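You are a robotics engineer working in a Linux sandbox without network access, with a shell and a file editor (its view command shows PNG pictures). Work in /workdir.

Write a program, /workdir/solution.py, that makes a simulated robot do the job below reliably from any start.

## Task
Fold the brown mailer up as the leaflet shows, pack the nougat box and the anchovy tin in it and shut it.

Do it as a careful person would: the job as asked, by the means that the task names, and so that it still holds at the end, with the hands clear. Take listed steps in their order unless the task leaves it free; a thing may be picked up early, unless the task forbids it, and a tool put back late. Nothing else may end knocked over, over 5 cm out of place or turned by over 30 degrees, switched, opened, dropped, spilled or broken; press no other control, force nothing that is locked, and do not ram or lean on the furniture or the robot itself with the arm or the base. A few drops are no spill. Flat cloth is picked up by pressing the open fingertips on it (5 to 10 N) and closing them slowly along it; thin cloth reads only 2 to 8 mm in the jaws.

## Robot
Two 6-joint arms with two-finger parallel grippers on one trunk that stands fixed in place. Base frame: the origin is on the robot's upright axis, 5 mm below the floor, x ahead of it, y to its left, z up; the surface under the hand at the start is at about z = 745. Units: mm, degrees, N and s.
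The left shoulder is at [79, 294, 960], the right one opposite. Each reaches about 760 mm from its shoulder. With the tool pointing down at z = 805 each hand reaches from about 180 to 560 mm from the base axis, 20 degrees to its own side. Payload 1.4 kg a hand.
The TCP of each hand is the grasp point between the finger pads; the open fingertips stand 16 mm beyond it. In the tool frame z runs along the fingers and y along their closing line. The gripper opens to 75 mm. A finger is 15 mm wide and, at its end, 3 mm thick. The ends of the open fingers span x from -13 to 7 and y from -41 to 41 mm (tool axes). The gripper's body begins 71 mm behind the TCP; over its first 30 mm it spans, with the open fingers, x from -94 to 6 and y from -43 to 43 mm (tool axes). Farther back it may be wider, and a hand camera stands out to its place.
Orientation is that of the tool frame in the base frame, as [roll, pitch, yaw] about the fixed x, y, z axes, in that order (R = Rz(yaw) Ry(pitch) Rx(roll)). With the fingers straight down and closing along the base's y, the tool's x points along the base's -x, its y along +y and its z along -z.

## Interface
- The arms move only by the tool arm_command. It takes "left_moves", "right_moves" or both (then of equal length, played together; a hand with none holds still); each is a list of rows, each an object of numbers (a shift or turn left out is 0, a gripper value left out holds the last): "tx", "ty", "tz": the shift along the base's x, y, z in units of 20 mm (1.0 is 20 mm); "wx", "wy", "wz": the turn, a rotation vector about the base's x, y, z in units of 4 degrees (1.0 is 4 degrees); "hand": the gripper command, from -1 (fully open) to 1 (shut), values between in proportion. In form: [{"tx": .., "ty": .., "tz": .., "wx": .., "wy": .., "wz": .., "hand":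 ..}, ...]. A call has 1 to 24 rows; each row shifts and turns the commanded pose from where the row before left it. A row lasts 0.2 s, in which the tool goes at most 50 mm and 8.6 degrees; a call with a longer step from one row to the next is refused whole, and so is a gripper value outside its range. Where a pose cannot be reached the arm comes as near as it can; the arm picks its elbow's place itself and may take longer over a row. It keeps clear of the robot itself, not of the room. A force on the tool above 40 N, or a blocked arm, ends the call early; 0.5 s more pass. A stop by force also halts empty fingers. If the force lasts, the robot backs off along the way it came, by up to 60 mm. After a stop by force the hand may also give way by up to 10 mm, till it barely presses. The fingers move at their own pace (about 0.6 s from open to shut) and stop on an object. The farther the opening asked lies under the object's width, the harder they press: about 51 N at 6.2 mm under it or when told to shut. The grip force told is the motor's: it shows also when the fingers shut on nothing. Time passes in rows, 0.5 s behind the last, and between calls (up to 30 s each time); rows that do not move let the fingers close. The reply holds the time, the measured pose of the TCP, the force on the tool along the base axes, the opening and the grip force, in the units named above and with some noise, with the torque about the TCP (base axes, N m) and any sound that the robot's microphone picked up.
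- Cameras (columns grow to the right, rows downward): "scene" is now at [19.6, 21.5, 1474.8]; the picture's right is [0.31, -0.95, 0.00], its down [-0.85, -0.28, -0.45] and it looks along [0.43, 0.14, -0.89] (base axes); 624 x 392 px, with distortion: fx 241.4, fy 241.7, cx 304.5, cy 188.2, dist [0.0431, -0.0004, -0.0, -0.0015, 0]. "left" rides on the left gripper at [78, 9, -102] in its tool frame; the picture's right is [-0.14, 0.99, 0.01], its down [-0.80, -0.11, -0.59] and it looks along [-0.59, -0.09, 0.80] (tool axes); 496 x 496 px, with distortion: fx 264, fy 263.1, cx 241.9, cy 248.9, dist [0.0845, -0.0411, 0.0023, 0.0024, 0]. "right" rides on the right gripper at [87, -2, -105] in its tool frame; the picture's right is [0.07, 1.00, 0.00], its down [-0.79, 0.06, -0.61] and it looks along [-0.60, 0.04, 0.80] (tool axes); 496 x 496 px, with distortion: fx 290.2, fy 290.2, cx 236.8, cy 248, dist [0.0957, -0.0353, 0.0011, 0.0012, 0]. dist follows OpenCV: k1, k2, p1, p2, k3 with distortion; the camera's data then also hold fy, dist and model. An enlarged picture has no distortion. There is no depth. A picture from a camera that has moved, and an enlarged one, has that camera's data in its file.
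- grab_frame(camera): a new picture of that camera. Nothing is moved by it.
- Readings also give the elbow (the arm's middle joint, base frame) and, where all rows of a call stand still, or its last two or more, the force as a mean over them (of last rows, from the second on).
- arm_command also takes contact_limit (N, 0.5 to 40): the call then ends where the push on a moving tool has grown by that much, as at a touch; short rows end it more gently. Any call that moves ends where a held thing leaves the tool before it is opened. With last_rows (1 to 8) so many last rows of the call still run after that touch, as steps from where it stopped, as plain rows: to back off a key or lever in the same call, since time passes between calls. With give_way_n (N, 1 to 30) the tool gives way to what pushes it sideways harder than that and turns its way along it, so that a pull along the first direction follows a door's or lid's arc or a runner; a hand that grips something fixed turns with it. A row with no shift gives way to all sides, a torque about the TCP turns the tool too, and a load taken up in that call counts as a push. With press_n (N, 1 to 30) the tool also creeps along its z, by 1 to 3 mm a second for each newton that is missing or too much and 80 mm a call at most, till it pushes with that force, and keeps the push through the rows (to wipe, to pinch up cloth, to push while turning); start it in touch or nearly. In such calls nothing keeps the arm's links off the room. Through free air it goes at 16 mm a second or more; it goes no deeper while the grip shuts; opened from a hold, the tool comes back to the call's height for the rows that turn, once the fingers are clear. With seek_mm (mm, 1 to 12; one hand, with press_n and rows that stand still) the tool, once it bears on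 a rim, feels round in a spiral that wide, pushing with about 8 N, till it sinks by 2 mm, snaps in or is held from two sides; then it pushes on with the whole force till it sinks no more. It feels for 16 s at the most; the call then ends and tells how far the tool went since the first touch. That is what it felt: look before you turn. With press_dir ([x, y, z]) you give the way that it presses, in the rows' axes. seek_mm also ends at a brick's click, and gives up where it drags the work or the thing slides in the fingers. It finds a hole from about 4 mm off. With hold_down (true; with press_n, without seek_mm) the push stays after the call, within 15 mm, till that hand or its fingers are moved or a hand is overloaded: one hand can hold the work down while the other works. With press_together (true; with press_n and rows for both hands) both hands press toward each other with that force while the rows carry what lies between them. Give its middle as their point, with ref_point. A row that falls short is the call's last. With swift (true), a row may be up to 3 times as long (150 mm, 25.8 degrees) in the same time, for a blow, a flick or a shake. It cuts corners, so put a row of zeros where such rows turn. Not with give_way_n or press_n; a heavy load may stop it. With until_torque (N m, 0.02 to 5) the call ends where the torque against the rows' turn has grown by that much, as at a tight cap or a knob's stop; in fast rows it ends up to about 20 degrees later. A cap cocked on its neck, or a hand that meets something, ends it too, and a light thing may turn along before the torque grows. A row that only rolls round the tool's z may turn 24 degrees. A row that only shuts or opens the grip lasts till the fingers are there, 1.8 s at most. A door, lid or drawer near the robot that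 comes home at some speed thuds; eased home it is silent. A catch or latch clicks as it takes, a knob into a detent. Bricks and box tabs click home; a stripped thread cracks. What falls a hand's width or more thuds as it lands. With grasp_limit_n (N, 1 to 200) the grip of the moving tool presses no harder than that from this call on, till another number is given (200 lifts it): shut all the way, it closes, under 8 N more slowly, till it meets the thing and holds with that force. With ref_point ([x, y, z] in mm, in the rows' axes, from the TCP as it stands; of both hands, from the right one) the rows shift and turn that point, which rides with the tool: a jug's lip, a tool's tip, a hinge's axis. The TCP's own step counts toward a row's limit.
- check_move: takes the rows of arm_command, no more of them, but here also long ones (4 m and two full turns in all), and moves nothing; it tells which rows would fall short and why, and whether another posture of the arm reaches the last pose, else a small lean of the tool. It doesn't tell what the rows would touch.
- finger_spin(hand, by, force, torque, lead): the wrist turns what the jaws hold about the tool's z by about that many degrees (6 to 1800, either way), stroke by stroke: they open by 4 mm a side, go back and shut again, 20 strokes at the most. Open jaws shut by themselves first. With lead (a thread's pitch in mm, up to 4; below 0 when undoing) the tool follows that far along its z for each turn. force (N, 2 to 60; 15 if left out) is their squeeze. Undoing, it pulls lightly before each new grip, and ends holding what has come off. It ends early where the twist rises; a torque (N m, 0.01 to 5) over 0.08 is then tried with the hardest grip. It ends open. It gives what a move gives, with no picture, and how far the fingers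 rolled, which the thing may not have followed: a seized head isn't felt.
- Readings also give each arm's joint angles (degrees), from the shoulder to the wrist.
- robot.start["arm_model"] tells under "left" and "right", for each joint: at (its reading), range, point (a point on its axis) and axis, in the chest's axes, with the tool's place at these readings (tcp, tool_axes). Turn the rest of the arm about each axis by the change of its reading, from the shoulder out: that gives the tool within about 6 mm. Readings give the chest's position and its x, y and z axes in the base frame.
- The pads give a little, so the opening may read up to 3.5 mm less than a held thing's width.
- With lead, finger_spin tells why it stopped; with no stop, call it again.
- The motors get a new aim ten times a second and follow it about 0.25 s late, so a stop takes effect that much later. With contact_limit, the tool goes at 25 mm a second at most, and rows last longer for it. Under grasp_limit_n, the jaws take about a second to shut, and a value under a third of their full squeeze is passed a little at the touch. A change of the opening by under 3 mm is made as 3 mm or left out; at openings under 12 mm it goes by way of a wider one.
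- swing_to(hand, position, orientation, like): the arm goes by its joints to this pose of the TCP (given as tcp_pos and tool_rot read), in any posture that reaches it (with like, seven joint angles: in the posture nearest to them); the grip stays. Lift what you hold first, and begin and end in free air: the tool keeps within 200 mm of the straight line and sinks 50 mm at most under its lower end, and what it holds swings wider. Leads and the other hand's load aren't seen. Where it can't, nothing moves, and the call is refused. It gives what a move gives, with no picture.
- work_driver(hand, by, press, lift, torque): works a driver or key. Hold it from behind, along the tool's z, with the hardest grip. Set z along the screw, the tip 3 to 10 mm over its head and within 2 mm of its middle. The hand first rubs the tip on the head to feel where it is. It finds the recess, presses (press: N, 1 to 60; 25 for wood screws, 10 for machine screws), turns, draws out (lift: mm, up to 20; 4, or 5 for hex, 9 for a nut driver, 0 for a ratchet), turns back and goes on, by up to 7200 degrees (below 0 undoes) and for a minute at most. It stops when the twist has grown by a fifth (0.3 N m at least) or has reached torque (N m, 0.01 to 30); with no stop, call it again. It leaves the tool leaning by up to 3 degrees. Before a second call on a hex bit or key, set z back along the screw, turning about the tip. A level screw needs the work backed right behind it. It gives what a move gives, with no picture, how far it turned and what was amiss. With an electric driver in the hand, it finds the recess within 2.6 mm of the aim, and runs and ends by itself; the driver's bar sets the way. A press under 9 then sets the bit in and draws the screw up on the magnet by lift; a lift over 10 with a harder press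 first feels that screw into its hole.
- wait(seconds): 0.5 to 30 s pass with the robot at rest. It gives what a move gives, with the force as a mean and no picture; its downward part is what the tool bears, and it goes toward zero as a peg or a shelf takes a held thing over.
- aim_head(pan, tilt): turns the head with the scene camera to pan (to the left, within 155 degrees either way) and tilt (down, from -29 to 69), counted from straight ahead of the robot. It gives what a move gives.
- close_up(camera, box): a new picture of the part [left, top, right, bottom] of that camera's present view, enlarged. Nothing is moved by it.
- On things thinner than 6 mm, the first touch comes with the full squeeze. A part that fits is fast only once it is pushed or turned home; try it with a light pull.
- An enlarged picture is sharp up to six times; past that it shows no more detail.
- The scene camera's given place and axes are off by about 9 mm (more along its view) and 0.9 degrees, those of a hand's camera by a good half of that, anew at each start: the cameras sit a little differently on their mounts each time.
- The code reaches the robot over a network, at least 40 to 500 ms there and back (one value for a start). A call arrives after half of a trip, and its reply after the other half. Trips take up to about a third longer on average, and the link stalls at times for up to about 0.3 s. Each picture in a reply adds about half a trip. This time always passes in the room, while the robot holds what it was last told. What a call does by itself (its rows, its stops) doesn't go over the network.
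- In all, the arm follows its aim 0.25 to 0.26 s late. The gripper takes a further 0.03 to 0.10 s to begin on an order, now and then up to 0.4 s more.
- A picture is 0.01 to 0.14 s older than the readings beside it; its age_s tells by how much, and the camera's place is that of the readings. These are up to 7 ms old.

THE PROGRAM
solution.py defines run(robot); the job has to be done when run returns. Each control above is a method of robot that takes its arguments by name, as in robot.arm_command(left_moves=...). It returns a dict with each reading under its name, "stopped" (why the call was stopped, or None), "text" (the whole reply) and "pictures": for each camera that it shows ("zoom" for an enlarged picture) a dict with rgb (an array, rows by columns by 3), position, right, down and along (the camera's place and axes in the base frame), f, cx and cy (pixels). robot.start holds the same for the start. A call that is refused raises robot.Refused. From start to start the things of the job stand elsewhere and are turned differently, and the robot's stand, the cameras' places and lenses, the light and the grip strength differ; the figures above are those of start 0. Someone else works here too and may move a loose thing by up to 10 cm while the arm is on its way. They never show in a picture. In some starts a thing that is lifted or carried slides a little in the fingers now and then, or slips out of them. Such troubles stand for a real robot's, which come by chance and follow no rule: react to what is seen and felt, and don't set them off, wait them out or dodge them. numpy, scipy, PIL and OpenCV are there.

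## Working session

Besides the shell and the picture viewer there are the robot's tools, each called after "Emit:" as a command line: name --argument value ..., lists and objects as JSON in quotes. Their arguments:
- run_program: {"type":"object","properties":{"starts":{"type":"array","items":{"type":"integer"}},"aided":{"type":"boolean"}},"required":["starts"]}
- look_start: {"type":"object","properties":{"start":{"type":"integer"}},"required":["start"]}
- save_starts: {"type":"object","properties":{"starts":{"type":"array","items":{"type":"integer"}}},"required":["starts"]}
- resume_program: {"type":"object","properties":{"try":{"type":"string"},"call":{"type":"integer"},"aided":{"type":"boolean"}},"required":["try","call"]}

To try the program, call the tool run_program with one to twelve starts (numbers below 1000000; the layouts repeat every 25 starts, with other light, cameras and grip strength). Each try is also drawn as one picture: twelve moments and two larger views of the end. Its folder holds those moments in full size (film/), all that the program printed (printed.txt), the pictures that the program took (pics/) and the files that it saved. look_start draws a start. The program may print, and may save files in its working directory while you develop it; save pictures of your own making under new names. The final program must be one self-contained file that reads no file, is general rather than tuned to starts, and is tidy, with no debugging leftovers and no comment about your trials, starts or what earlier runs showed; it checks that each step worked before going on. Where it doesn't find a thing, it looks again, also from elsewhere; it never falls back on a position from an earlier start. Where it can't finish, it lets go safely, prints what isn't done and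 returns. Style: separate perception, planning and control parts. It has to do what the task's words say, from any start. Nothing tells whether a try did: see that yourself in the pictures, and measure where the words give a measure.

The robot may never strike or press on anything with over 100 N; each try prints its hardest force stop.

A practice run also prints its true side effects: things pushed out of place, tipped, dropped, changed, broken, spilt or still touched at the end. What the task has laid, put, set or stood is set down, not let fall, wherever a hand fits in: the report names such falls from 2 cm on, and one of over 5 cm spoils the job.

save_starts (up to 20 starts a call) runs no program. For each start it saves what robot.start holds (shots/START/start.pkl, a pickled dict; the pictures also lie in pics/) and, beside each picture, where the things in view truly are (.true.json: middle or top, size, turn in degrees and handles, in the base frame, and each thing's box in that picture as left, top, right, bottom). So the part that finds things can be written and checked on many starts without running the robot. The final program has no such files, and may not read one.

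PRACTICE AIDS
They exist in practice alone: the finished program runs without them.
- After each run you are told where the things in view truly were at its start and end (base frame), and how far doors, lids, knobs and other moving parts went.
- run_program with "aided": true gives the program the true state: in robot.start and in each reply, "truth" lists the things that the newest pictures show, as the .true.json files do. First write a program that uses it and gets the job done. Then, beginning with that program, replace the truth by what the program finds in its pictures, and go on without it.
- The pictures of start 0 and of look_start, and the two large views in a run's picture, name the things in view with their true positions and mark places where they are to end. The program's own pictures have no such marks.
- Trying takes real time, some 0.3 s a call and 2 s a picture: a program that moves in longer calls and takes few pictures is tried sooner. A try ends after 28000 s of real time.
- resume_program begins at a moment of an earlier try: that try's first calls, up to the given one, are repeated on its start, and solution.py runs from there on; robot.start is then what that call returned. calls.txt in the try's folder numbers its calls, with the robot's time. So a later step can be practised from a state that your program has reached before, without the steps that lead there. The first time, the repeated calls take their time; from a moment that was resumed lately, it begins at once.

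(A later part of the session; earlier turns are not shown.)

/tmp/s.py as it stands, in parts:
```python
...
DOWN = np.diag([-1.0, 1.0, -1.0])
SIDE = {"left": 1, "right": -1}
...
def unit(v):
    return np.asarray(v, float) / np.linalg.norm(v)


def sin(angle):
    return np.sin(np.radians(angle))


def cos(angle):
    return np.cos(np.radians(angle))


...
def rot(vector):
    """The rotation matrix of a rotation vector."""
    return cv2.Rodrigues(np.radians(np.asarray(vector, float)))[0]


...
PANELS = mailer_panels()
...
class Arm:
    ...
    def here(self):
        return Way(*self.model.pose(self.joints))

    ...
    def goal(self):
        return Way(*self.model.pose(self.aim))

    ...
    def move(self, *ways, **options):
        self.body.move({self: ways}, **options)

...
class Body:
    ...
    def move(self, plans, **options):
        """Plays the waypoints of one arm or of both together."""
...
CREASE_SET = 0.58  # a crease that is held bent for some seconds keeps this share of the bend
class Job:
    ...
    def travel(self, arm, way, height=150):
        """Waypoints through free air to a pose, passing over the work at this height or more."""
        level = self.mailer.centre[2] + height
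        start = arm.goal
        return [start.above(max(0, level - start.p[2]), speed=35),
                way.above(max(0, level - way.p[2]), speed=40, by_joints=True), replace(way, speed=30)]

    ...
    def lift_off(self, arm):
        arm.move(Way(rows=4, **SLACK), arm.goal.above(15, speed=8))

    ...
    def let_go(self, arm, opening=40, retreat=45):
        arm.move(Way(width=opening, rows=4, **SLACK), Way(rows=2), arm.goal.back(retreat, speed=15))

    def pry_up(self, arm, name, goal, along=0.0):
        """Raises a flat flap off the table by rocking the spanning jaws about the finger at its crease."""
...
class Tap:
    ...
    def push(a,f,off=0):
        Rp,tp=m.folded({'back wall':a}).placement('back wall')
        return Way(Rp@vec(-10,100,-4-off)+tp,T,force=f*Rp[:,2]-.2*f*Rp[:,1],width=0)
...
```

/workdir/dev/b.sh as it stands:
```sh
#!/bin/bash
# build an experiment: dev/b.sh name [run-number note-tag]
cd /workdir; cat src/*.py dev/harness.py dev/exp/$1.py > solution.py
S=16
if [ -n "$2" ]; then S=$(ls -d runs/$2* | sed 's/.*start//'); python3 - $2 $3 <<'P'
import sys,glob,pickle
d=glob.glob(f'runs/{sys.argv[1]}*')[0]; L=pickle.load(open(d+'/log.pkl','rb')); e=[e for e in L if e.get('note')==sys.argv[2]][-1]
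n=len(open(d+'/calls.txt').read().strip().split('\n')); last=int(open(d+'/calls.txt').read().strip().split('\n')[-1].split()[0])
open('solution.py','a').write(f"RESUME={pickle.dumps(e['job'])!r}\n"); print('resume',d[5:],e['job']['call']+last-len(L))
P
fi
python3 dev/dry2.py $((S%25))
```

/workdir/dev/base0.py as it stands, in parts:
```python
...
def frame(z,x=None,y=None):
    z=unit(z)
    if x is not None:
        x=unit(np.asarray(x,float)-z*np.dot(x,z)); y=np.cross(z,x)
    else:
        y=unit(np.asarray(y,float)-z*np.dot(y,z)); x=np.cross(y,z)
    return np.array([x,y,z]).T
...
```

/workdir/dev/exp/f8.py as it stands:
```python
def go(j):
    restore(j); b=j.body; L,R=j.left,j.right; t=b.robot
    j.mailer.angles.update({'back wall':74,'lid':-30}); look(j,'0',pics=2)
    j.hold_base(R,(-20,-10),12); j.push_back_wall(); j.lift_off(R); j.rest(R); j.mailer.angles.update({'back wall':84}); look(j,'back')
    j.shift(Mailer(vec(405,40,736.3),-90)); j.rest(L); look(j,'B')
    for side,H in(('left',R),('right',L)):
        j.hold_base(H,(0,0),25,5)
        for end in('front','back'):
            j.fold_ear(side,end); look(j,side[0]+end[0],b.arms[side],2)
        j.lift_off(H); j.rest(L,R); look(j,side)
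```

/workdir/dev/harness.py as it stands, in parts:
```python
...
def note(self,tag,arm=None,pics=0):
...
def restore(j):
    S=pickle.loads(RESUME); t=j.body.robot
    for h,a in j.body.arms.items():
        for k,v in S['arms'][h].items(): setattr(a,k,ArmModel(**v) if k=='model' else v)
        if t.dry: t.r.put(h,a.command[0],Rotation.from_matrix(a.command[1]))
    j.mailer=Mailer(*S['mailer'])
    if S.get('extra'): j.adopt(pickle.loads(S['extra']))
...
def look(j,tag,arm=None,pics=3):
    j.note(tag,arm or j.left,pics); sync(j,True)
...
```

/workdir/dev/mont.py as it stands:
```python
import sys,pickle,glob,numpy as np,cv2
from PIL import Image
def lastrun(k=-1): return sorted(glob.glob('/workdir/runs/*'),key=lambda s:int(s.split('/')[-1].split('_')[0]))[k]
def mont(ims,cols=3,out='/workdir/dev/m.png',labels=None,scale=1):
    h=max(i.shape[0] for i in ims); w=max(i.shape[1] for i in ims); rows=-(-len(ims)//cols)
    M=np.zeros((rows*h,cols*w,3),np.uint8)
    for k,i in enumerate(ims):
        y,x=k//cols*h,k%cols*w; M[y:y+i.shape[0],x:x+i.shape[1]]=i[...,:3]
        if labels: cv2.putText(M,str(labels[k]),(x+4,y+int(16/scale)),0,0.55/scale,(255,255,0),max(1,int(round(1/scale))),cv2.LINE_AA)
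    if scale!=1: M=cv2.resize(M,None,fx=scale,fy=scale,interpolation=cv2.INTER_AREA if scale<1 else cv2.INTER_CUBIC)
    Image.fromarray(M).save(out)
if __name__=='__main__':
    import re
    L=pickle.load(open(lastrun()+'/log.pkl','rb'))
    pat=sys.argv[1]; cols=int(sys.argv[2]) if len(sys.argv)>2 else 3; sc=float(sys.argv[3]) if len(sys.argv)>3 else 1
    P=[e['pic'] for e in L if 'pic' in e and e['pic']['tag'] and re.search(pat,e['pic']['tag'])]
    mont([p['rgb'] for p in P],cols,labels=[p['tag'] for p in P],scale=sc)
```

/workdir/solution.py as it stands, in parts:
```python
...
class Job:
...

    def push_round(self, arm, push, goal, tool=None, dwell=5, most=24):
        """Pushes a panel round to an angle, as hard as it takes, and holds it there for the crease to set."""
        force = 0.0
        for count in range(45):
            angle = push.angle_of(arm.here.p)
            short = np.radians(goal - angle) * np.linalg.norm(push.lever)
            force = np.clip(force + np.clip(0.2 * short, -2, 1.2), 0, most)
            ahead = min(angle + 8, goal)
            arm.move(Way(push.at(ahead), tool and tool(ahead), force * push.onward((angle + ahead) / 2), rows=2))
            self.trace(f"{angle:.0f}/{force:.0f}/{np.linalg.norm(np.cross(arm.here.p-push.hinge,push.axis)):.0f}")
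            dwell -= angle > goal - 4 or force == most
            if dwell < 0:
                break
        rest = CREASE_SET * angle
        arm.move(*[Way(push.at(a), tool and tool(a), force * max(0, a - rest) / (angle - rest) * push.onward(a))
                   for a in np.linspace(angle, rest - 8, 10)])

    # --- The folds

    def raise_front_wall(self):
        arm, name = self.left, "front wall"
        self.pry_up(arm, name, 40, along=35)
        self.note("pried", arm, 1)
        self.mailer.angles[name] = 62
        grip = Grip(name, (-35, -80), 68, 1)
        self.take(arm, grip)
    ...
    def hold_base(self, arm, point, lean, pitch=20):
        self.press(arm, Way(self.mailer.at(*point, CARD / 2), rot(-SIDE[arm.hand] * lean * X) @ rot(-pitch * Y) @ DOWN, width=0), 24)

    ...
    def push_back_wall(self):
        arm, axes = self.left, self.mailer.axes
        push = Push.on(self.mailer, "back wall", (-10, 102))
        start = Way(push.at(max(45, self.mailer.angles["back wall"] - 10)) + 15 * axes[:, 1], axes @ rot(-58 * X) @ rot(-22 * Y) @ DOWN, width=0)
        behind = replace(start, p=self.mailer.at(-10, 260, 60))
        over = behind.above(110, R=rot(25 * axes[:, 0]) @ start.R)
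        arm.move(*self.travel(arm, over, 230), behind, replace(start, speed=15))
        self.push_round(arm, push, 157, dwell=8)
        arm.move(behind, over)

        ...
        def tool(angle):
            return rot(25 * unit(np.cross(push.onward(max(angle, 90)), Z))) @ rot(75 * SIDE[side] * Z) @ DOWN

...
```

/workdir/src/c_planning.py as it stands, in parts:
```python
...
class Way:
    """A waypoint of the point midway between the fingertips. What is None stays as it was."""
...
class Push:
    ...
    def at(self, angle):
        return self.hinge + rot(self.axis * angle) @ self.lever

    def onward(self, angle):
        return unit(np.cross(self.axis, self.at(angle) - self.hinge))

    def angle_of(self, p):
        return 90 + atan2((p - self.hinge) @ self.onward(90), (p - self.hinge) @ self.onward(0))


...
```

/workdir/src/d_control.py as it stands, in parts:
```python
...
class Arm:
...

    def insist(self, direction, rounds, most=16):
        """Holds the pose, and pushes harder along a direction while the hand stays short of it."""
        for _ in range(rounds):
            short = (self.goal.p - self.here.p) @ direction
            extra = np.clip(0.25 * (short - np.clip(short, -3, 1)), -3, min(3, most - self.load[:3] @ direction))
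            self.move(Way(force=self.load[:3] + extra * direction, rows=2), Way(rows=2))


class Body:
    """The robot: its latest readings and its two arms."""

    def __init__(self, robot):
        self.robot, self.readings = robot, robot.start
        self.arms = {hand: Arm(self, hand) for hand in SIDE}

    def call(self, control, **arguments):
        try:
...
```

Emit:
resume_program --try "036_start16" --call 128 --aided true

```text
start 16: the program ran to its end; ended at 463 s after 124 calls; force stops 0; side effects: none; picture: runs/037_start16/film.png
truly, at the start (base frame, mm): brown mailer middle [385.0, -4.0, 736.0], turned -90.0 degrees; nougat box middle [308.0, -323.0, 743.0], turned 109.0 degrees; brown mailer inside top [389.0, -4.0, 738.0], turned -90.0 degrees; anchovy tin middle [465.0, 285.0, 745.0], turned 5.0 degrees; brown mailer right wall top middle [386.0, -162.0, 736.0], turned to -0.0 degrees (shut 90.0, open 0.0); brown mailer right inner wall middle [386.0, -195.0, 736.0], turned to 0.0 degrees (shut 90.0, open 0.0); brown mailer right outer wall middle [385.0, -128.0, 736.0], turned to -0.0 degrees (shut 90.0, open 0.0); brown mailer right front ear middle [302.0, -118.0, 736.0], turned to -0.0 degrees (shut 90.0, open 0.0); brown mailer right back ear middle [468.0, -117.0, 736.0], turned to -0.0 degrees (shut 90.0, open 0.0); brown mailer front wall middle [300.0, -5.0, 736.0], turned to 0.0 degrees (shut 90.0, open 0.0); brown mailer back wall middle [469.0, -4.0, 736.0], turned to -0.0 degrees (shut 90.0, open 0.0); brown mailer right lid wing middle [553.0, -108.0, 736.0], turned to 0.0 degrees (shut 90.0, open 0.0); steel barrel middle [381.0, 660.0, 782.0], turned -66.0 degrees; brown mailer lid middle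 [552.0, -3.0, 736.0], turned to -0.0 degrees (shut 90.0, open 0.0); mailer leaflet middle [501.0, -462.0, 867.0], turned -118.0 degrees; brown mailer left front ear middle [301.0, 109.0, 736.0], turned to -0.0 degrees (shut 90.0, open 0.0)
truly, at the end (base frame, mm): brown mailer middle [412.0, 36.0, 736.0], turned -89.0 degrees; nougat box middle [308.0, -323.0, 743.0], turned 109.0 degrees; brown mailer inside top [416.0, 36.0, 738.0], turned -89.0 degrees; anchovy tin middle [476.0, 449.0, 745.0], turned 0.0 degrees; brown mailer right front ear middle [361.0, -76.0, 768.0], turned to 32.0 degrees (shut 90.0, open 0.0); brown mailer right inner wall middle [416.0, -156.0, 736.0], turned to -0.0 degrees (shut 90.0, open 0.0); brown mailer right wall top middle [416.0, -122.0, 736.0], turned to 0.0 degrees (shut 90.0, open 0.0); brown mailer left inner wall middle [407.0, 227.0, 737.0], turned to -0.0 degrees (shut 90.0, open 0.0); brown mailer left front ear middle [354.0, 145.0, 767.0], turned to 28.8 degrees (shut 90.0, open 0.0); brown mailer right outer wall middle [415.0, -88.0, 736.0], turned to 0.0 degrees (shut 90.0, open 0.0); brown mailer left wall top middle [408.0, 193.0, 736.0], turned to 0.0 degrees (shut 90.0, open 0.0); brown mailer right back ear middle [475.0, -75.0, 765.0], turned to 17.8 degrees (shut 90.0, open 0.0); brown mailer left outer wall middle [408.0, 159.0, 736.0], turned to 0.2 degrees (shut 90.0, open 0.0); mailer leaflet middle [501.0, -462.0, 867.0], turned -118.0 degrees; brown mailer left back ear middle [470.0, 150.0, 765.0], turned to 17.1 degrees (shut 90.0, open 0.0); brown mailer right lid wing middle [545.0, -66.0, 809.0], turned to 0.0 degrees (shut 90.0, open 0.0)
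truly, parts that move: brown mailer right wall top turns from 90 (shut) to 0 (open) degrees: -0 at the start, -0 to -0 on the way, 0 at the end; brown mailer right inner wall turns from 90 (shut) to 0 (open) degrees: 0 at the start, 0 to 0 on the way, -0 at the end; brown mailer right outer wall turns from 90 (shut) to 0 (open) degrees: -0 at the start, -0 to 0.5 on the way, 0 at the end; brown mailer right front ear turns from 90 (shut) to 0 (open) degrees: -0 at the start, -1.1 to 73 on the way, 32 at the end; brown mailer right back ear turns from 90 (shut) to 0 (open) degrees: -0 at the start, -48.5 to 38.6 on the way, 17.8 at the end; brown mailer front wall turns from 90 (shut) to 0 (open) degrees: 0 at the start, 0 to 89.8 on the way, 67.8 at the end; brown mailer back wall turns from 90 (shut) to 0 (open) degrees: -0 at the start, -0 to 152.2 on the way, 62.9 at the end; brown mailer right lid wing turns from 90 (shut) to 0 (open) degrees: 0 at the start, 0 to 0.1 on the way, 0 at the end
```

```bash
cd /workdir && cat $(ls -d runs/*|tail -1)/out.txt; python3 dev/mont.py '^s_' 4 0.7
```

```text
0 #0 t286 l e[-0.2 0.3 3.7][-0.1 -0.5 0. ] F[0. 0. 0.] w0.0 | [402.0, 91.0, 736.0] -11.0 bw=74 fw=84 lbe=-1 lfe=-1 l=-30 rbe=-1
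51/1/50 62/2/50 75/4/53 91/5/54 109/6/55 122/7/55 134/8/54 143/10/54 147/11/54 150/12/55 152/13/55 154/13/55 154/14/55 155/14/55 155/14/55 155/15/55 156/15/55 157/15/55 158/15/55 159/14/55 NOTE 25 ['the right forearm leant on something, up to 4 N']
NOTE 26 ['the right forearm leant on something, up to 5 N']
NOTE 27 ['the right forearm leant on something, up to 5 N']
back #28 t328 l e[1. 2.5 7.3][0.3 -1.  0.1] F[0. 0. 0.] w0.0 | [402.0, 91.0, 736.0] -11.0 bw=84 fw=84 lbe=-23 lfe=-1 l=-41 rbe=-23
B #37 t349 l e[-1.  0.2 3.3][0.2 -0.5 -0.5] F[0. 0. 0.] w39.8 | [407.0, 36.0, 736.0] -89.0 lfe=-1 rbe=-23 rfe=-1
-37/1/35 -19/2/36 12/4/41 42/5/56 72/6/56 103/7/50 138/8/51 186/6/42 195/4/37 195/2/33 189/0/34 171/0/36 163/0/36 lf #57 t377 l e[5.7 0.4 3. ][-0.1 -1.3 0.3] F[0. 0. 0.] w0.0 | [411.0, 35.0, 736.0] -89.0 bw=71 fw=68 lbe=-17 lfe=29 l=-42 rbe=-17 rfe=-1
-44/1/38 -34/2/37 -15/4/38 15/5/48 52/6/59 93/7/57 124/8/55 163/7/48 181/5/42 182/3/38 178/1/37 167/0/37 160/0/37 lb #75 t399 l e[2.8 1.2 0.8][-0.1 -0.7 0.2] F[0. 0. 0.] w0.0 | [411.0, 35.0, 736.0] -89.0 bw=71 fw=68 lbe=17 lfe=29 l=-42 rbe=-17 rfe=-1
left #79 t406 l e[-0.9 -1.3 3.3][-0. -0.1 0.7] F[0. 0. 0.] w0.0 | [411.0, 35.0, 736.0] -89.0 lbe=17 lfe=29 rbe=-17 rfe=-1
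-31/1/34 -13/2/36 17/4/44 50/5/63 85/6/58 117/7/50 153/7/46 179/5/39 182/3/36 180/1/33 173/0/36 160/0/37 rf #98 t433 r e[7.2 0.3 1.1][-0.1 -1.1 -0.4] F[0. 0. 0.] w0.0 | [411.0, 35.0, 736.0] -89.0 bw=68 fw=68 lbe=17 lfe=29 l=-42 rbe=-14 rfe=32
-47/1/42 -42/2/41 -35/4/40 -21/5/38 2/6/43 37/7/61 87/8/59 129/10/59 168/8/47 190/6/41 194/4/36 186/2/33 175/0/31 162/0/31 rb #117 t456 r e[4.2 -0.4 -0.8][-0.4 -0.7 -0.3] F[0. 0. 0.] w0.0 | [412.0, 36.0, 736.0] -89.0 bw=63 fw=68 lbe=17 lfe=29 l=-42 rbe=18 rfe=32
right #121 t462 l e[-0.4 -1.2 1.9][-0.1 -0.5 -0. ] F[0. 0. 0.] w0.0 | [412.0, 36.0, 736.0] -89.0 lbe=17 lfe=29 rbe=18 rfe=32
```

View /workdir/dev/m.png

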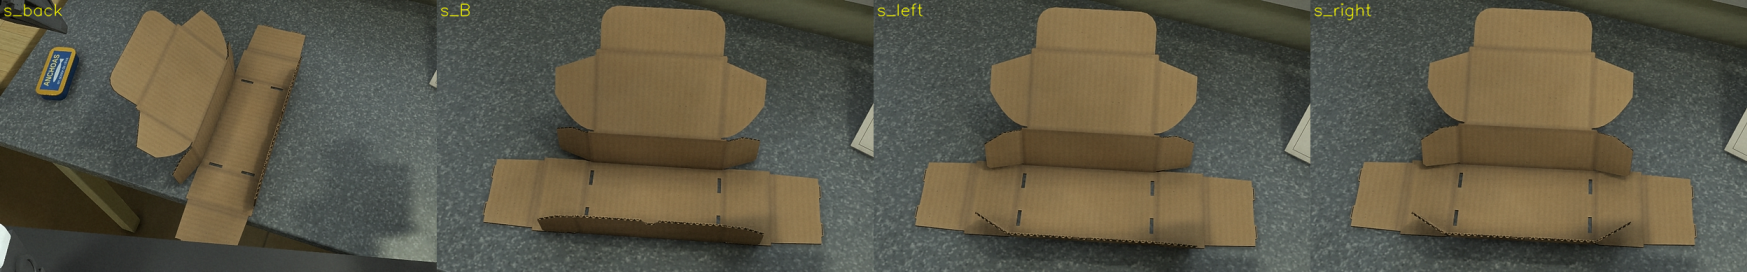

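```bash
cd /workdir && python3 - <<'P'
s=open('src/e_job.py').read()
a=s.index('    def push_round'); b=s.index('    # --- The folds')
s=s[:a]+'''    def push_round(self, arm, push, goal, tool=None, dwell=6, most=22):
        """Pushes a panel round to an angle, as hard as it takes, and holds it there for the crease to set."""
        effort, ahead = np.zeros(3), push.angle_of(arm.goal.p)
        for _ in range(50):
            angle = push.angle_of(arm.here.p)
            lag = push.lag(arm.here.p, ahead)
            effort = np.clip(effort + np.clip(0.17 * (lag - np.clip(lag, -1, 1) * (0, 1.5, 1.5)), -1.5, 1.5), -3, (most, 3, 3))
            ahead = min(ahead + 9, angle + 15, goal)
            arm.move(Way(push.at(ahead), tool and tool(ahead), push.frame(ahead) @ effort, rows=2))
            self.trace(f"{angle:.0f}/{effort[0]:.0f}/{lag[1]:.0f},{lag[2]:.0f}")
            dwell -= angle > goal - 5 or effort[0] == most
            if dwell < 0:
                break
        self.note("pushed", arm, 1)
        rest = CREASE_SET * angle
        arm.move(*[Way(push.at(a), tool and tool(a), max(0, a - rest) / (angle - rest) * push.frame(a) @ effort)
                   for a in np.linspace(angle, rest - 8, 10)])

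'''+s[b:]
s=s.replace('push, 157, dwell=8','push, 150, dwell=9')
open('src/e_job.py','w').write(s)
s=open('src/c_planning.py').read()
s=s.replace('''    def angle_of(self''','''    def frame(self, angle):
        """The directions along the arc, away from the hinge and along the crease."""
        return np.column_stack([self.onward(angle), unit(self.at(angle) - self.hinge), self.axis])

    def lag(self, p, angle):
        now = self.angle_of(p)
        return (self.at(now) - p) @ self.frame(now) + np.radians(angle - now) * np.linalg.norm(self.lever) * X

    def angle_of(self''')
open('src/c_planning.py','w').write(s)
P
sed -i 's/j.hold_base(H,(0,0),25,5)/j.hold_base(H,(0,5),20,28)/' dev/exp/f8.py; dev/b.sh f8 036 done
```

```text
resume 036_start16 128
dry done
```

Emit:
resume_program --try "036_start16" --call 128 --aided true

```text
start 16: the program ran to its end; ended at 524 s after 191 calls; force stops 0; side effects: none; picture: runs/038_start16/film.png
truly, at the start (base frame, mm): brown mailer middle [385.0, -4.0, 736.0], turned -90.0 degrees; nougat box middle [308.0, -323.0, 743.0], turned 109.0 degrees; brown mailer inside top [389.0, -4.0, 738.0], turned -90.0 degrees; anchovy tin middle [465.0, 285.0, 745.0], turned 5.0 degrees; brown mailer right wall top middle [386.0, -162.0, 736.0], turned to -0.0 degrees (shut 90.0, open 0.0); brown mailer right inner wall middle [386.0, -195.0, 736.0], turned to 0.0 degrees (shut 90.0, open 0.0); brown mailer right outer wall middle [385.0, -128.0, 736.0], turned to -0.0 degrees (shut 90.0, open 0.0); brown mailer right front ear middle [302.0, -118.0, 736.0], turned to -0.0 degrees (shut 90.0, open 0.0); brown mailer right back ear middle [468.0, -117.0, 736.0], turned to -0.0 degrees (shut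 90.0, open 0.0); brown mailer front wall middle [300.0, -5.0, 736.0], turned to 0.0 degrees (shut 90.0, open 0.0); brown mailer back wall middle [469.0, -4.0, 736.0], turned to -0.0 degrees (shut 90.0, open 0.0); brown mailer right lid wing middle [553.0, -108.0, 736.0], turned to 0.0 degrees (shut 90.0, open 0.0); steel barrel middle [381.0, 660.0, 782.0], turned -66.0 degrees; brown mailer lid middle [552.0, -3.0, 736.0], turned to -0.0 degrees (shut 90.0, open 0.0); mailer leaflet middle [501.0, -462.0, 867.0], turned -118.0 degrees; brown mailer left front ear middle [301.0, 109.0, 736.0], turned to -0.0 degrees (shut 90.0, open 0.0)
truly, at the end (base frame, mm): brown mailer middle [408.0, 37.0, 736.0], turned -89.0 degrees; nougat box middle [308.0, -323.0, 743.0], turned 109.0 degrees; brown mailer inside top [412.0, 37.0, 738.0], turned -89.0 degrees; anchovy tin middle [476.0, 449.0, 745.0], turned 0.0 degrees; brown mailer right inner wall middle [412.0, -154.0, 736.0], turned to -0.0 degrees (shut 90.0, open 0.0); brown mailer right front ear middle [373.0, -54.0, 770.0], turned to 90.5 degrees (shut 90.0, open 0.0); brown mailer right wall top middle [411.0, -121.0, 736.0], turned to 0.0 degrees (shut 90.0, open 0.0); brown mailer left inner wall middle [404.0, 228.0, 736.0], turned to -0.0 degrees (shut 90.0, open 0.0); brown mailer right outer wall middle [410.0, -87.0, 736.0], turned to 0.2 degrees (shut 90.0, open 0.0); brown mailer left wall top middle [405.0, 194.0, 736.0], turned to 0.0 degrees (shut 90.0, open 0.0); brown mailer left front ear middle [369.0, 126.0, 770.0], turned to 89.7 degrees (shut 90.0, open 0.0); brown mailer right back ear middle [451.0, -53.0, 772.0], turned to 87.8 degrees (shut 90.0, open 0.0); brown mailer right lid wing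 middle [527.0, -65.0, 826.0], turned to 0.0 degrees (shut 90.0, open 0.0); brown mailer left outer wall middle [405.0, 161.0, 736.0], turned to 0.0 degrees (shut 90.0, open 0.0); mailer leaflet middle [501.0, -462.0, 867.0], turned -118.0 degrees; brown mailer left back ear middle [447.0, 128.0, 772.0], turned to 89.1 degrees (shut 90.0, open 0.0)
truly, parts that move: brown mailer right wall top turns from 90 (shut) to 0 (open) degrees: -0 at the start, -0 to -0 on the way, 0 at the end; brown mailer right inner wall turns from 90 (shut) to 0 (open) degrees: 0 at the start, 0 to 0 on the way, -0 at the end; brown mailer right outer wall turns from 90 (shut) to 0 (open) degrees: -0 at the start, -0 to 0.2 on the way, 0.2 at the end; brown mailer right front ear turns from 90 (shut) to 0 (open) degrees: -0 at the start, -1.1 to 153 on the way, 90.5 at the end; brown mailer right back ear turns from 90 (shut) to 0 (open) degrees: -0 at the start, -13.5 to 148.6 on the way, 87.8 at the end; brown mailer front wall turns from 90 (shut) to 0 (open) degrees: 0 at the start, 0 to 92.6 on the way, 78 at the end; brown mailer back wall turns from 90 (shut) to 0 (open) degrees: -0 at the start, -0 to 141.4 on the way, 70.4 at the end; brown mailer right lid wing turns from 90 (shut) to 0 (open) degrees: 0 at the start, 0 to 0 on the way, 0 at the end
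```

```bash
cd /workdir && cat $(ls -d runs/*|tail -1)/out.txt; python3 dev/mont.py '^s_(left|right)|pushed' 7 0.55
```

```text
0 #0 t286 l e[-0.2 0.3 3.7][-0.1 -0.5 0. ] F[0. 0. 0.] w0.0 | [402.0, 91.0, 736.0] -11.0 bw=74 fw=84 lbe=-1 lfe=-1 l=-30 rbe=-1
51/0/-10,6 58/0/1,3 66/1/1,0 76/1/1,1 83/2/3,1 92/2/3,1 102/3/2,0 111/3/3,-0 119/4/4,1 127/4/4,1 135/5/4,1 142/6/3,1 143/7/3,1 143/8/3,1 145/9/3,2 145/10/3,2 146/10/3,1 146/11/3,2 146/11/3,2 147/12/3,2 147/12/2,2 147/13/2,2 148/13/2,2 148/13/2,2 148/14/2,2 pushed #29 t321 l e[-1.5 3. -0.3][-0.2 0.6 0.4] F[-1.2 -10.1 -9.4] w0.0 | [402.0, 91.0, 736.0] -11.0 bw=141 fw=84 lbe=-14 lfe=-1 l=-60 rbe=-14 rfe=-1 tf=-5
NOTE 31 ['the right forearm leant on something, up to 6 N']
back #34 t333 l e[-0.  2.3 4.3][-0. -0.4 0.1] F[0. 0. 0.] w0.0 | [402.0, 91.0, 736.0] -11.0 bw=78 fw=84 lfe=-1 l=-33
B #43 t355 l e[0.2 2.4 2.6][0.1 -0.5 -0.1] F[0. 0. 0.] w40.3 | [407.0, 36.0, 736.0] -89.0 lfe=-1 rfe=-1
-37/1/-4,1 -13/-0/4,3 -15/-0/1,1 -8/0/-0,1 1/1/0,1 13/1/0,1 19/1/0,1 24/2/2,1 35/2/2,1 53/2/-1,3 60/2/-1,3 69/1/-2,2 76/1/-3,3 81/2/0,1 94/2/-2,2 101/2/-4,1 110/2/0,1 121/2/1,2 132/2/1,2 140/1/1,2 147/1/3,1 152/1/3,1 153/1/3,1 153/1/3,1 153/1/3,1 152/1/3,1 153/1/3,1 pushed #75 t392 l e[-0.9 1.4 0.2][0.4 0.4 -0.1] F[-0.3 -1.2 -0.5] w0.0 | [407.0, 37.0, 736.0] -89.0 bw=76 fw=79 lfe=151 l=-33 rfe=-1
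lf #78 t397 l e[6.4 0.6 1.2][0.1 -1.1 0.3] F[0. 0. 0.] w0.0 | [407.0, 37.0, 736.0] -89.0 bw=76 fw=79 lfe=90 l=-33 rfe=-1
-26/-1/-1,-3 -25/-0/-4,-1 -17/0/-1,-0 -7/1/0,0 6/0/0,1 12/1/1,0 20/1/2,0 26/2/0,-1 40/2/-1,-0 50/2/-0,0 62/2/-3,1 67/2/-1,-0 76/2/-0,-1 85/2/-0,-1 95/2/-0,-2 107/2/-3,-2 113/2/-0,-3 122/2/1,-2 130/2/2,-1 140/2/3,-1 149/2/3,-2 152/2/3,-2 153/2/2,-2 154/1/2,-2 153/1/2,-2 153/1/2,-2 153/1/2,-2 pushed #108 t428 l e[1.8 0.9 1.3][-0.1 -0.4 0.1] F[0.4 -0.8 -1.1] w0.0 | [407.0, 37.0, 736.0] -89.0 bw=71 fw=79 lbe=151 lfe=90 l=-33 rfe=-1
lb #111 t432 l e[4.2 0.4 1.9][0. -0.8 0.2] F[0. 0. 0.] w0.0 | [407.0, 37.0, 736.0] -89.0 bw=71 fw=79 lbe=89 lfe=90 l=-33 rfe=-1
left #115 t438 l e[-0.2 0.1 4.6][-0. -0.4 0.6] F[0. 0. 0.] w0.0 | [408.0, 37.0, 736.0] -89.0 lbe=89 lfe=90 rfe=-1
-32/0/-3,0 -19/-0/1,0 -14/-0/0,0 -7/0/-0,-0 4/0/0,0 10/1/0,1 21/1/-0,1 28/1/0,1 33/2/1,1 46/2/2,-1 57/2/1,-1 72/2/-2,-3 80/1/-3,-2 83/1/2,1 91/2/-0,1 100/2/-3,2 109/2/2,2 120/2/-1,1 132/1/1,0 138/1/-1,1 148/1/1,1 151/1/1,1 152/1/2,0 152/2/2,0 153/1/2,1 153/1/2,3 153/1/2,3 pushed #148 t477 r e[-0.8 -1.2 -3.1][-0.6 0.2 0.3] F[-1.1 0.4 -0.7] w0.0 | [408.0, 37.0, 736.0] -89.0 bw=71 fw=78 lbe=89 lfe=90 l=-33 rfe=153
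rf #151 t482 r e[7.4 0.2 1.4][-0.2 -1.2 -0.2] F[0. 0. 0.] w0.0 | [408.0, 37.0, 736.0] -89.0 bw=71 fw=78 lbe=89 lfe=90 l=-33 rfe=90
-30/-0/-4,2 -26/0/-3,-1 -17/1/-2,-3 -3/1/-1,-4 3/1/-0,-3 11/1/-0,-2 21/2/1,-2 30/2/1,0 38/2/2,1 50/2/3,1 60/2/3,2 70/2/3,3 80/2/1,2 87/2/1,2 101/1/-2,3 107/1/-2,1 114/1/-0,2 123/1/1,2 131/1/0,1 140/1/1,1 150/1/1,2 153/0/2,2 153/0/2,2 153/0/2,2 153/0/2,2 153/0/2,2 153/0/2,1 pushed #181 t513 r e[1.6 -1.  0.9][-0.2 -0.4 -0.4] F[0.4 -0.1 0.3] w0.0 | [408.0, 37.0, 736.0] -89.0 bw=71 fw=78 lbe=89 lfe=90 l=-33 rbe=149 rfe=90
rb #184 t518 r e[4.7 -2. -1.2][-0.1 -0.6 -0.4] F[0. 0. 0.] w0.0 | [408.0, 37.0, 736.0] -89.0 bw=70 fw=78 lbe=89 lfe=90 l=-33 rbe=88 rfe=90
right #188 t524 l e[0.9 0.4 3.4][0.1 -0.7 0.2] F[0. 0. 0.] w0.0 | [408.0, 37.0, 736.0] -89.0 lbe=89 lfe=90 rbe=88 rfe=90
```

View /workdir/dev/m.png

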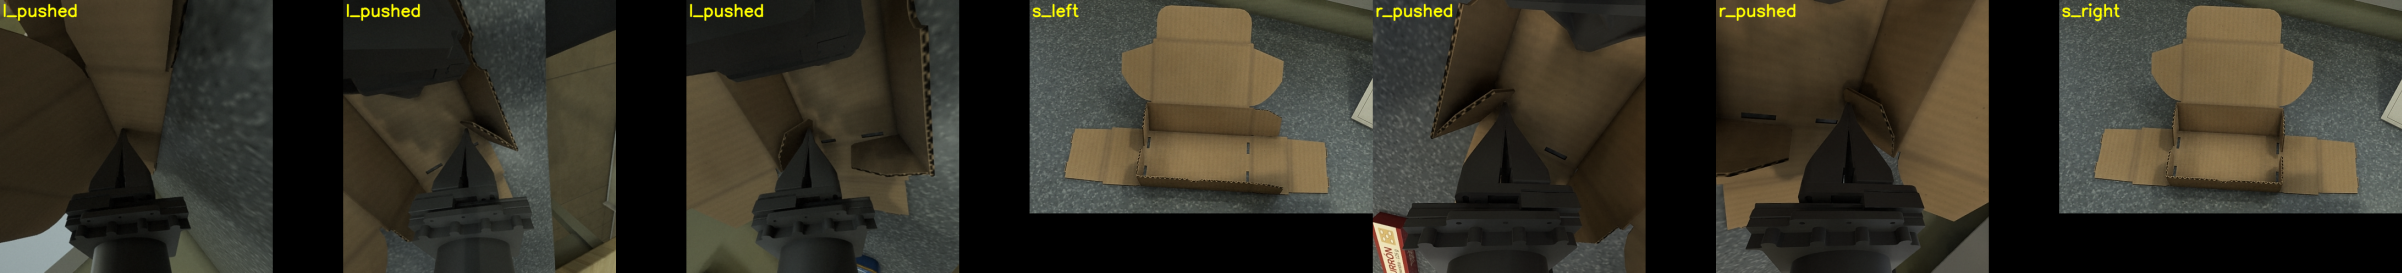

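```bash
cd /workdir && cat >> src/e_job.py <<'P'

    def roll_side(self, side):
        arm, mailer = self.body.arms[side], self.mailer
        out = mailer.axes @ PANELS[f"{side} outer wall"].outward
        axis = np.cross(out, Z)

        def outer_finger(u, z, lean, width=0, inward=0, down=0, torque=0, **details):
            turn = rot(-lean * axis)
            return Way(mailer.centre + u * out + z * Z - turn @ out * width / 2, turn @ rot((mailer.yaw + 90) * Z) @ rot(-22 * Y) @ DOWN,
                       -inward * out - down * Z, torque * axis, width, **{"speed": 5, "turn": 4, **details})

        def polar(radius, angle, force=0):
            return outer_finger(93.2 + radius * cos(angle), radius * sin(angle), 58, 0, force * sin(angle), -force * cos(angle))

        arm.move(*self.travel(arm, polar(145, 10), 120), polar(140, 0), replace(polar(108, 0), force=-2 * Z))
        self.note("scoop", arm, 1)
        arm.move(polar(102, 15, 1), polar(93, 40, 2), polar(82, 65, 3), polar(74, 92, 4), Way(rows=15))
        self.note("lifted", arm, 2)
        arm.move(polar(74, 50), polar(48, 40), polar(48, 65, 2), polar(48, 86, 5))
        self.note("outer", arm, 2)
        arm.move(outer_finger(96, 48, 58, 46, 5, 0, 0.1, rows=6), *[outer_finger(95, 48, lean, 46, 5, 4 * cos(lean), 0.1) for lean in (45, 30, 15, 0)], grasp_limit_n=30)
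        self.note("over", arm, 2)
        for angle in (40, 60, 75):
            arm.move(outer_finger(95, 61 - 39 * sin(angle), 0, 10 + 39 * cos(angle), 5, 5 * cos(angle), 0.1 * cos(angle), rows=5))
            self.note(f"r{angle}", arm, 2)
        arm.move(replace(outer_finger(95, 22, 0, 10, 4, 2), width=0, rows=3), Way(rows=6))
        self.note("squeezed", arm, 2)
        self.let_go(arm, 30, 60)
P
cat > dev/exp/f9.py <<'P'
def go(j):
    restore(j); b=j.body; L,R=j.left,j.right; t=b.robot
    for side,H in(('left',R),('right',L)):
        a=b.arms[side]; j.pry_up(a,side+' inner wall',15); look(j,'pried'+side[0],a,1)
        j.hold_base(H,(25*SIDE[side],5),20,28)
        j.roll_side(side)
        j.lift_off(H); j.rest(L,R); look(j,side)
P
dev/b.sh f9 038 right
```

```text
resume 038_start16 316
dry done
```

Emit:
resume_program --try "038_start16" --call 316 --aided true

```text
start 16: the program ran to its end; ended at 705 s after 98 calls; force stops 0; side effects: none; picture: runs/039_start16/film.png
truly, at the start (base frame, mm): brown mailer middle [385.0, -4.0, 736.0], turned -90.0 degrees; nougat box middle [308.0, -323.0, 743.0], turned 109.0 degrees; brown mailer inside top [389.0, -4.0, 738.0], turned -90.0 degrees; anchovy tin middle [465.0, 285.0, 745.0], turned 5.0 degrees; brown mailer right wall top middle [386.0, -162.0, 736.0], turned to -0.0 degrees (shut 90.0, open 0.0); brown mailer right inner wall middle [386.0, -195.0, 736.0], turned to 0.0 degrees (shut 90.0, open 0.0); brown mailer right outer wall middle [385.0, -128.0, 736.0], turned to -0.0 degrees (shut 90.0, open 0.0); brown mailer right front ear middle [302.0, -118.0, 736.0], turned to -0.0 degrees (shut 90.0, open 0.0); brown mailer right back ear middle [468.0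, -117.0, 736.0], turned to -0.0 degrees (shut 90.0, open 0.0); brown mailer front wall middle [300.0, -5.0, 736.0], turned to 0.0 degrees (shut 90.0, open 0.0); brown mailer back wall middle [469.0, -4.0, 736.0], turned to -0.0 degrees (shut 90.0, open 0.0); brown mailer right lid wing middle [553.0, -108.0, 736.0], turned to 0.0 degrees (shut 90.0, open 0.0); steel barrel middle [381.0, 660.0, 782.0], turned -66.0 degrees; brown mailer lid middle [552.0, -3.0, 736.0], turned to -0.0 degrees (shut 90.0, open 0.0); mailer leaflet middle [501.0, -462.0, 867.0], turned -118.0 degrees; brown mailer left front ear middle [301.0, 109.0, 736.0], turned to -0.0 degrees (shut 90.0, open 0.0)
truly, at the end (base frame, mm): brown mailer middle [409.0, 39.0, 736.0], turned -90.0 degrees; nougat box middle [308.0, -323.0, 743.0], turned 109.0 degrees; brown mailer inside top [413.0, 39.0, 738.0], turned -90.0 degrees; anchovy tin middle [476.0, 449.0, 745.0], turned 0.0 degrees; brown mailer right inner wall middle [409.0, -64.0, 822.0], turned to 29.9 degrees (shut 90.0, open 0.0); brown mailer right wall top middle [409.0, -81.0, 794.0], turned to 31.3 degrees (shut 90.0, open 0.0); brown mailer right front ear middle [366.0, -51.0, 772.0], turned to 90.5 degrees (shut 90.0, open 0.0); brown mailer left inner wall middle [409.0, 142.0, 818.0], turned to 38.9 degrees (shut 90.0, open 0.0); brown mailer left wall top middle [409.0, 163.0, 792.0], turned to 34.4 degrees (shut 90.0, open 0.0); brown mailer right outer wall middle [409.0, -68.0, 764.0], turned to 63.4 degrees (shut 90.0, open 0.0); brown mailer left front ear middle [366.0, 129.0, 772.0], turned to 89.6 degrees (shut 90.0, open 0.0); brown mailer left outer wall middle [409.0, 148.0, 763.0], turned to 59.6 degrees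 (shut 90.0, open 0.0); brown mailer right back ear middle [455.0, -50.0, 773.0], turned to 91.3 degrees (shut 90.0, open 0.0); mailer leaflet middle [501.0, -462.0, 867.0], turned -118.0 degrees; brown mailer right lid wing middle [537.0, -65.0, 817.0], turned to 0.0 degrees (shut 90.0, open 0.0); brown mailer left back ear middle [455.0, 130.0, 773.0], turned to 87.8 degrees (shut 90.0, open 0.0)
truly, parts that move: brown mailer right wall top turns from 90 (shut) to 0 (open) degrees: -0 at the start, -0.1 to 62.6 on the way, 31.3 at the end; brown mailer right inner wall turns from 90 (shut) to 0 (open) degrees: 0 at the start, -0.3 to 56.3 on the way, 29.9 at the end; brown mailer right outer wall turns from 90 (shut) to 0 (open) degrees: -0 at the start, -0.1 to 109.3 on the way, 63.4 at the end; brown mailer right front ear turns from 90 (shut) to 0 (open) degrees: -0 at the start, -1.1 to 153 on the way, 90.5 at the end; brown mailer right back ear turns from 90 (shut) to 0 (open) degrees: -0 at the start, -13.5 to 153.5 on the way, 91.3 at the end; brown mailer front wall turns from 90 (shut) to 0 (open) degrees: 0 at the start, 0 to 92.6 on the way, 67.9 at the end; brown mailer back wall turns from 90 (shut) to 0 (open) degrees: -0 at the start, -0 to 141.4 on the way, 63.1 at the end; brown mailer right lid wing turns from 90 (shut) to 0 (open) degrees: 0 at the start, 0 to 0 on the way, 0 at the end
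```

```bash
cd /workdir && cat $(ls -d runs/*|tail -1)/out.txt; python3 dev/mont.py '^s_|^l_(scoop|lifted|outer|over|r60|squeezed)' 7 0.55
```

```text
stroke 61.6 10.8 #4 t540 l e[-6.  5.3 -2.9][0.4 2. 0.2] F[0.  0. -24.] w60.8 | [408.0, 40.0, 736.0] -89.0 bw=70 fw=78 lbe=89 lfe=90 liw=14 lwt=3 l=-33 rbe=88
stroke 61.0 7.8 #10 t554 l e[-5.3 5.1 -2.6][-0.2 1.5 0.8] F[0.  0. -24.] w60.2 | [408.0, 41.0, 736.0] -89.0 bw=70 fw=78 lbe=89 lfe=90 liw=22 lwt=5 l=-33 rbe=88
priedl #14 t560 l e[7.1 0.4 3. ][-0.5 -1.6 0. ] F[0. 0. 0.] w72.0 | [408.0, 40.0, 736.0] -89.0 bw=70 fw=78 lbe=89 lfe=90 liw=7 l=-33 rbe=88
scoop #18 t573 l e[-1.7 8.9 -3.1][1.3 0.9 0.7] F[0. 0. -2.] w0.0 | [408.0, 40.0, 736.0] -89.0 bw=70 fw=78 lbe=89 lfe=90 liw=9 low=1 lwt=1 l=-33 rbe=88
lifted #21 t584 l e[-5.1 -4.7 5.7][-1.6 0.6 -1.9] F[0.1 -4. -0.1] w0.0 | [408.0, 40.0, 736.0] -89.0 bw=70 fw=78 lbe=97 lfe=101 liw=13 low=92 lwt=6 l=-33 rbe=88 rfe=90
outer #25 t590 l e[-1.4 -4.1 9.8][-1.7 -0.3 -1.9] F[0.1 -5.  0.3] w0.0 | [408.0, 40.0, 736.0] -89.0 bw=70 fw=78 lbe=98 lfe=102 liw=10 low=93 l=-33 rbe=88 rfe=90
over #28 t596 l e[-1.5 -16.4  6.1][-3.6 0.8 -1.9] F[0.1 -5. -4. ] w46.5 | [408.0, 40.0, 736.0] -89.0 bw=65 fw=66 lbe=146 lfe=148 liw=23 low=106 lwt=60 l=-33 rbe=88 rfe=90
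r40 #31 t597 l e[-0.6 -16.  12.5][-3.  0.4 -1.2] F[0.1 -5. -3.8] w41.2 | [408.0, 40.0, 736.0] -89.0 bw=63 fw=63 lbe=149 lfe=149 liw=23 low=108 lwt=67 l=-33 rbe=88 rfe=90
r60 #34 t599 l e[0.2 -19.5 21.4][-4.2 0.6 -1.1] F[0.1 -5. -2.5] w35.6 | [408.0, 40.0, 736.0] -89.0 bw=63 fw=63 lbe=149 lfe=149 liw=41 low=109 lwt=52 l=-33 rbe=88 rfe=90
r75 #37 t602 l e[0.9 -23.1 25.3][-5.  0.3 -1.1] F[0.1 -5. -1.3] w33.9 | [408.0, 40.0, 736.0] -89.0 bw=63 fw=63 lbe=149 lfe=149 liw=47 low=109 lwt=47 l=-33 rbe=88 rfe=90
squeezed #40 t604 l e[1.5 -25.6 27.4][-6. -0.2 -1.2] F[0.1 -4. -2. ] w31.6 | [408.0, 40.0, 736.0] -89.0 bw=62 fw=62 lbe=149 lfe=149 liw=49 low=109 lwt=45 l=-33 rbe=88 rfe=90
left #45 t614 l e[2.6 1.8 1.4][0.1 -0.3 0.1] F[0. 0. 0.] w30.5 | [407.0, 39.0, 736.0] -88.0 fw=68 lbe=89 lfe=90 liw=25 low=63 lwt=33 rbe=88 rfe=90
stroke 62.7 8.0 #53 t630 r e[-1.5 -4. -0.7][-0.9 0.9 0. ] F[0.  0. -24.] w61.6 | [407.0, 36.0, 736.0] -88.0 bw=61 fw=68 lbe=89 lfe=90 liw=25 l=-33 rbe=88 rfe=90 riw=13 rwt=4
stroke 61.6 9.0 #59 t644 r e[-2. -4.8 -0.9][-1.2 0.7 -0.3] F[0.  0. -24.] w58.8 | [407.0, 35.0, 736.0] -88.0 bw=62 fw=68 lbe=89 lfe=90 liw=25 l=-33 rbe=88 rfe=90 riw=26 rwt=1
priedr #63 t650 r e[5.4 -0.7 1.8][0.4 -1.1 0.1] F[0. 0. 0.] w71.7 | [407.0, 36.0, 736.0] -88.0 bw=62 fw=68 liw=25 lwt=32 l=-33 rbe=88 rfe=90 riw=10
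scoop #68 t664 r e[2.8 -8.6 -1.1][-0.7 -0.2 -1. ] F[0. 0. -2.] w0.0 | [410.0, 38.0, 736.0] -89.0 bw=63 fw=68 lbe=83 lfe=90 liw=68 low=46 lwt=48 rbe=88 rfe=90 riw=10
lifted #71 t675 r e[-2.8 7.7 6.6][1.8 -0.4 1.6] F[-0.1 4. -0.1] w0.0 | [410.0, 38.0, 736.0] -89.0 bw=63 fw=68 lbe=85 lfe=90 liw=67 low=46 lwt=50 rbe=94 rfe=95 riw=15 row=92 rwt=5
outer #75 t682 r e[-6.7 8.3 4.5][1.4 0.6 1.8] F[-0.2 5.  0.3] w0.0 | [410.0, 38.0, 736.0] -89.0 bw=63 fw=68 lbe=86 lfe=90 liw=66 low=46 lwt=51 rbe=97 rfe=99 riw=12 row=94 rwt=1
over #78 t687 r e[-2.7 21.9 4.3][4.4 0. 1.9] F[-0.2 5. -4. ] w46.5 | [410.0, 38.0, 736.0] -89.0 bw=63 fw=63 lbe=86 lfe=90 liw=65 low=46 lwt=52 rbe=148 rfe=149 riw=28 row=108 rwt=60
r40 #81 t688 r e[-1.5 21.5 14.6][3.6 -0.2 1.4] F[-0.2 5. -3.8] w41.4 | [410.0, 38.0, 736.0] -89.0 bw=63 fw=63 lbe=87 lfe=90 liw=65 low=46 lwt=52 rbe=150 rfe=148 riw=28 row=108 rwt=63
r60 #84 t690 r e[-1.1 25.5 22.7][4.6 0.4 1.3] F[-0.2 5. -2.5] w37.0 | [410.0, 38.0, 736.0] -89.0 bw=63 fw=63 lbe=87 lfe=90 liw=65 low=46 lwt=52 rbe=153 rfe=149 riw=49 row=109 rwt=46
r75 #87 t693 r e[-0.8 28.7 27. ][5.9 0. 1.3] F[-0.2 5. -1.3] w35.0 | [410.0, 38.0, 736.0] -89.0 bw=63 fw=63 lbe=87 lfe=90 liw=65 low=46 lwt=52 rbe=154 rfe=149 riw=55 row=109 rwt=40
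squeezed #90 t696 r e[0.2 31.5 30.2][6.8 -0.4 1.7] F[-0.1 4. -2. ] w31.4 | [410.0, 38.0, 736.0] -89.0 bw=63 fw=63 lbe=87 lfe=90 liw=64 low=46 lwt=53 rbe=153 rfe=149 riw=56 row=109 rwt=39
right #95 t704 l e[3.1 0.7 4.9][0.3 -0.6 0.3] F[0. 0. 0.] w0.0 | [409.0, 39.0, 736.0] -90.0 lbe=88 lfe=90 liw=39 low=60 lwt=34 rbe=91 rfe=90 riw=30 row=63 rwt=31
```

View /workdir/dev/m.png

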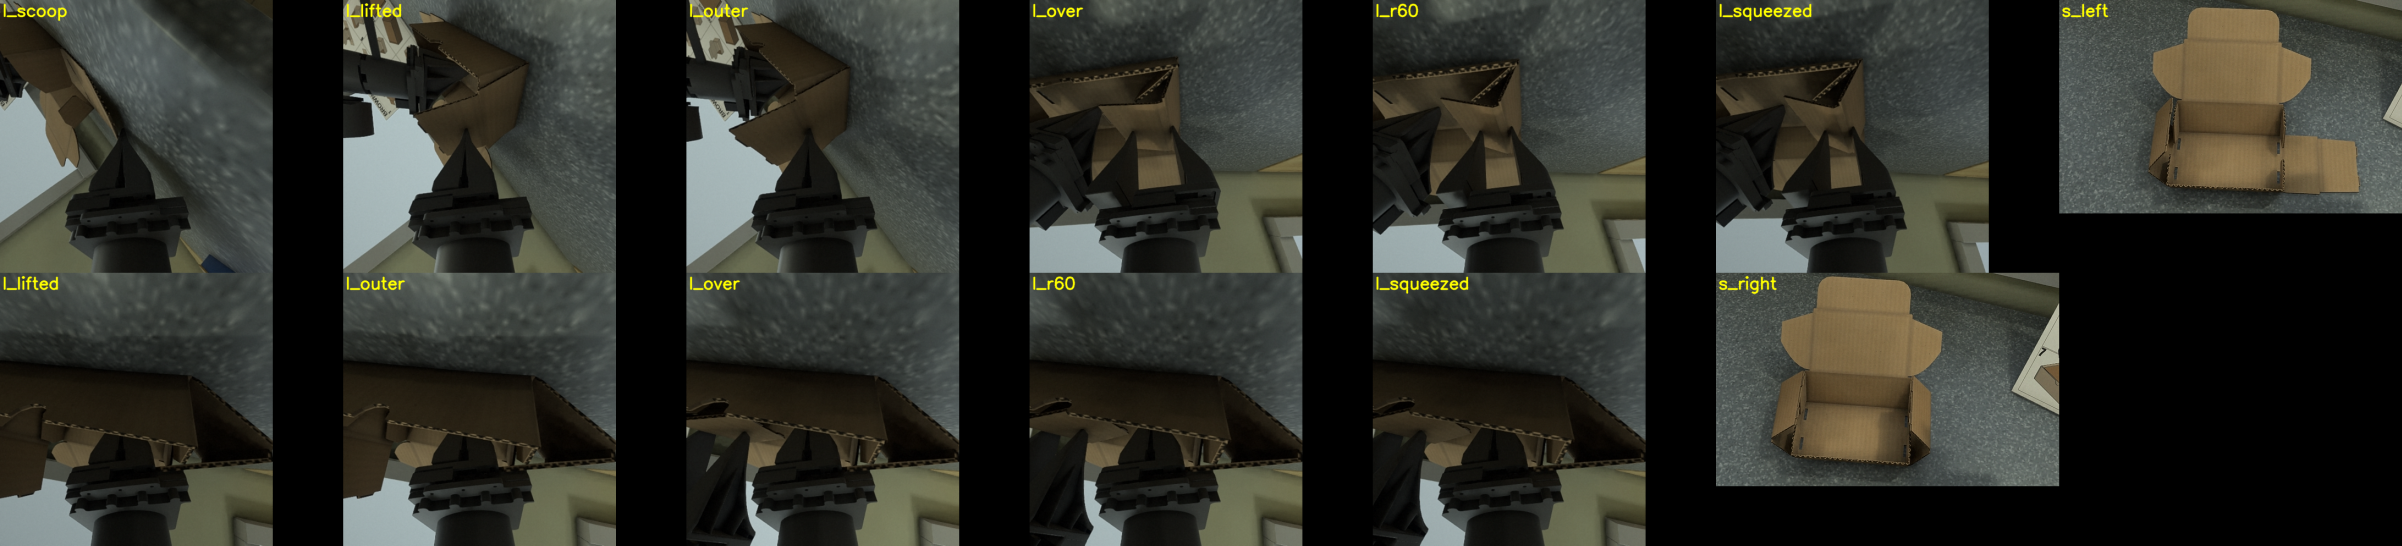

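```bash
cd /workdir && python3 - <<'P'
s=open('src/d_control.py').read()
a=s.index('    def insist'); b=s.index('class Body')
s=s[:a]+'''    def follow(self, ways, most=6, **options):
        """Goes from waypoint to waypoint, and pushes harder the more the hand lags behind."""
        effort = np.zeros(3)
        for way in ways:
            lag = self.goal.p - self.here.p
            effort = np.clip(effort + np.clip(0.15 * (lag - np.clip(lag, -1, 1)), -1.5, 1.5), -most, most)
            self.move(replace(way, force=way.force + effort), **options)


'''+s[b:]
open('src/d_control.py','w').write(s)
s=open('src/e_job.py').read()
a=s.index('        arm.move(*self.travel(arm, polar(145, 10)')
s=s[:a]+'''        if self.mailer.angles[f"{side} outer wall"] < 30:
            arm.move(*self.travel(arm, polar(145, 10), 120), polar(140, 0), replace(polar(110, 0), force=-1.5 * Z))
            arm.move(polar(102, 15, 0.5), polar(93, 40, 1), polar(82, 65, 1.5), polar(74, 84, 1.5), Way(rows=15))
            self.note("lifted", arm, 1)
        arm.move(polar(74, 50), polar(48, 40), polar(48, 65, 0.5), polar(48, 82, 1.5))
        self.note("outer", arm, 1)
        arm.follow([outer_finger(99, 47, 58, width, 1) for width in (15, 24, 32, 39, 46)], grasp_limit_n=30)
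        self.note("open", arm, 1)
        arm.follow([outer_finger(98, 47, lean, 46, 1, 2 * cos(lean), 0.04) for lean in (48, 38, 28, 18, 8, 0)])
        self.note("over", arm, 1)
        for angles in ((30, 40, 50), (58, 66, 72), (78, 84, 84)):
            arm.follow([outer_finger(96, 61 - 39 * sin(angle), 0, 10 + 39 * cos(angle), 1, 2 * cos(angle), 0.04 * cos(angle)) for angle in angles])
            self.note(f"r{angles[-1]}", arm, 1)
        arm.move(Way(width=0), Way(rows=6))
        self.note("squeezed", arm, 2)
        self.let_go(arm, 30, 60)
'''
open('src/e_job.py','w').write(s)
P
dev/b.sh f9 038 right
```

```text
resume 038_start16 316
dry done
```

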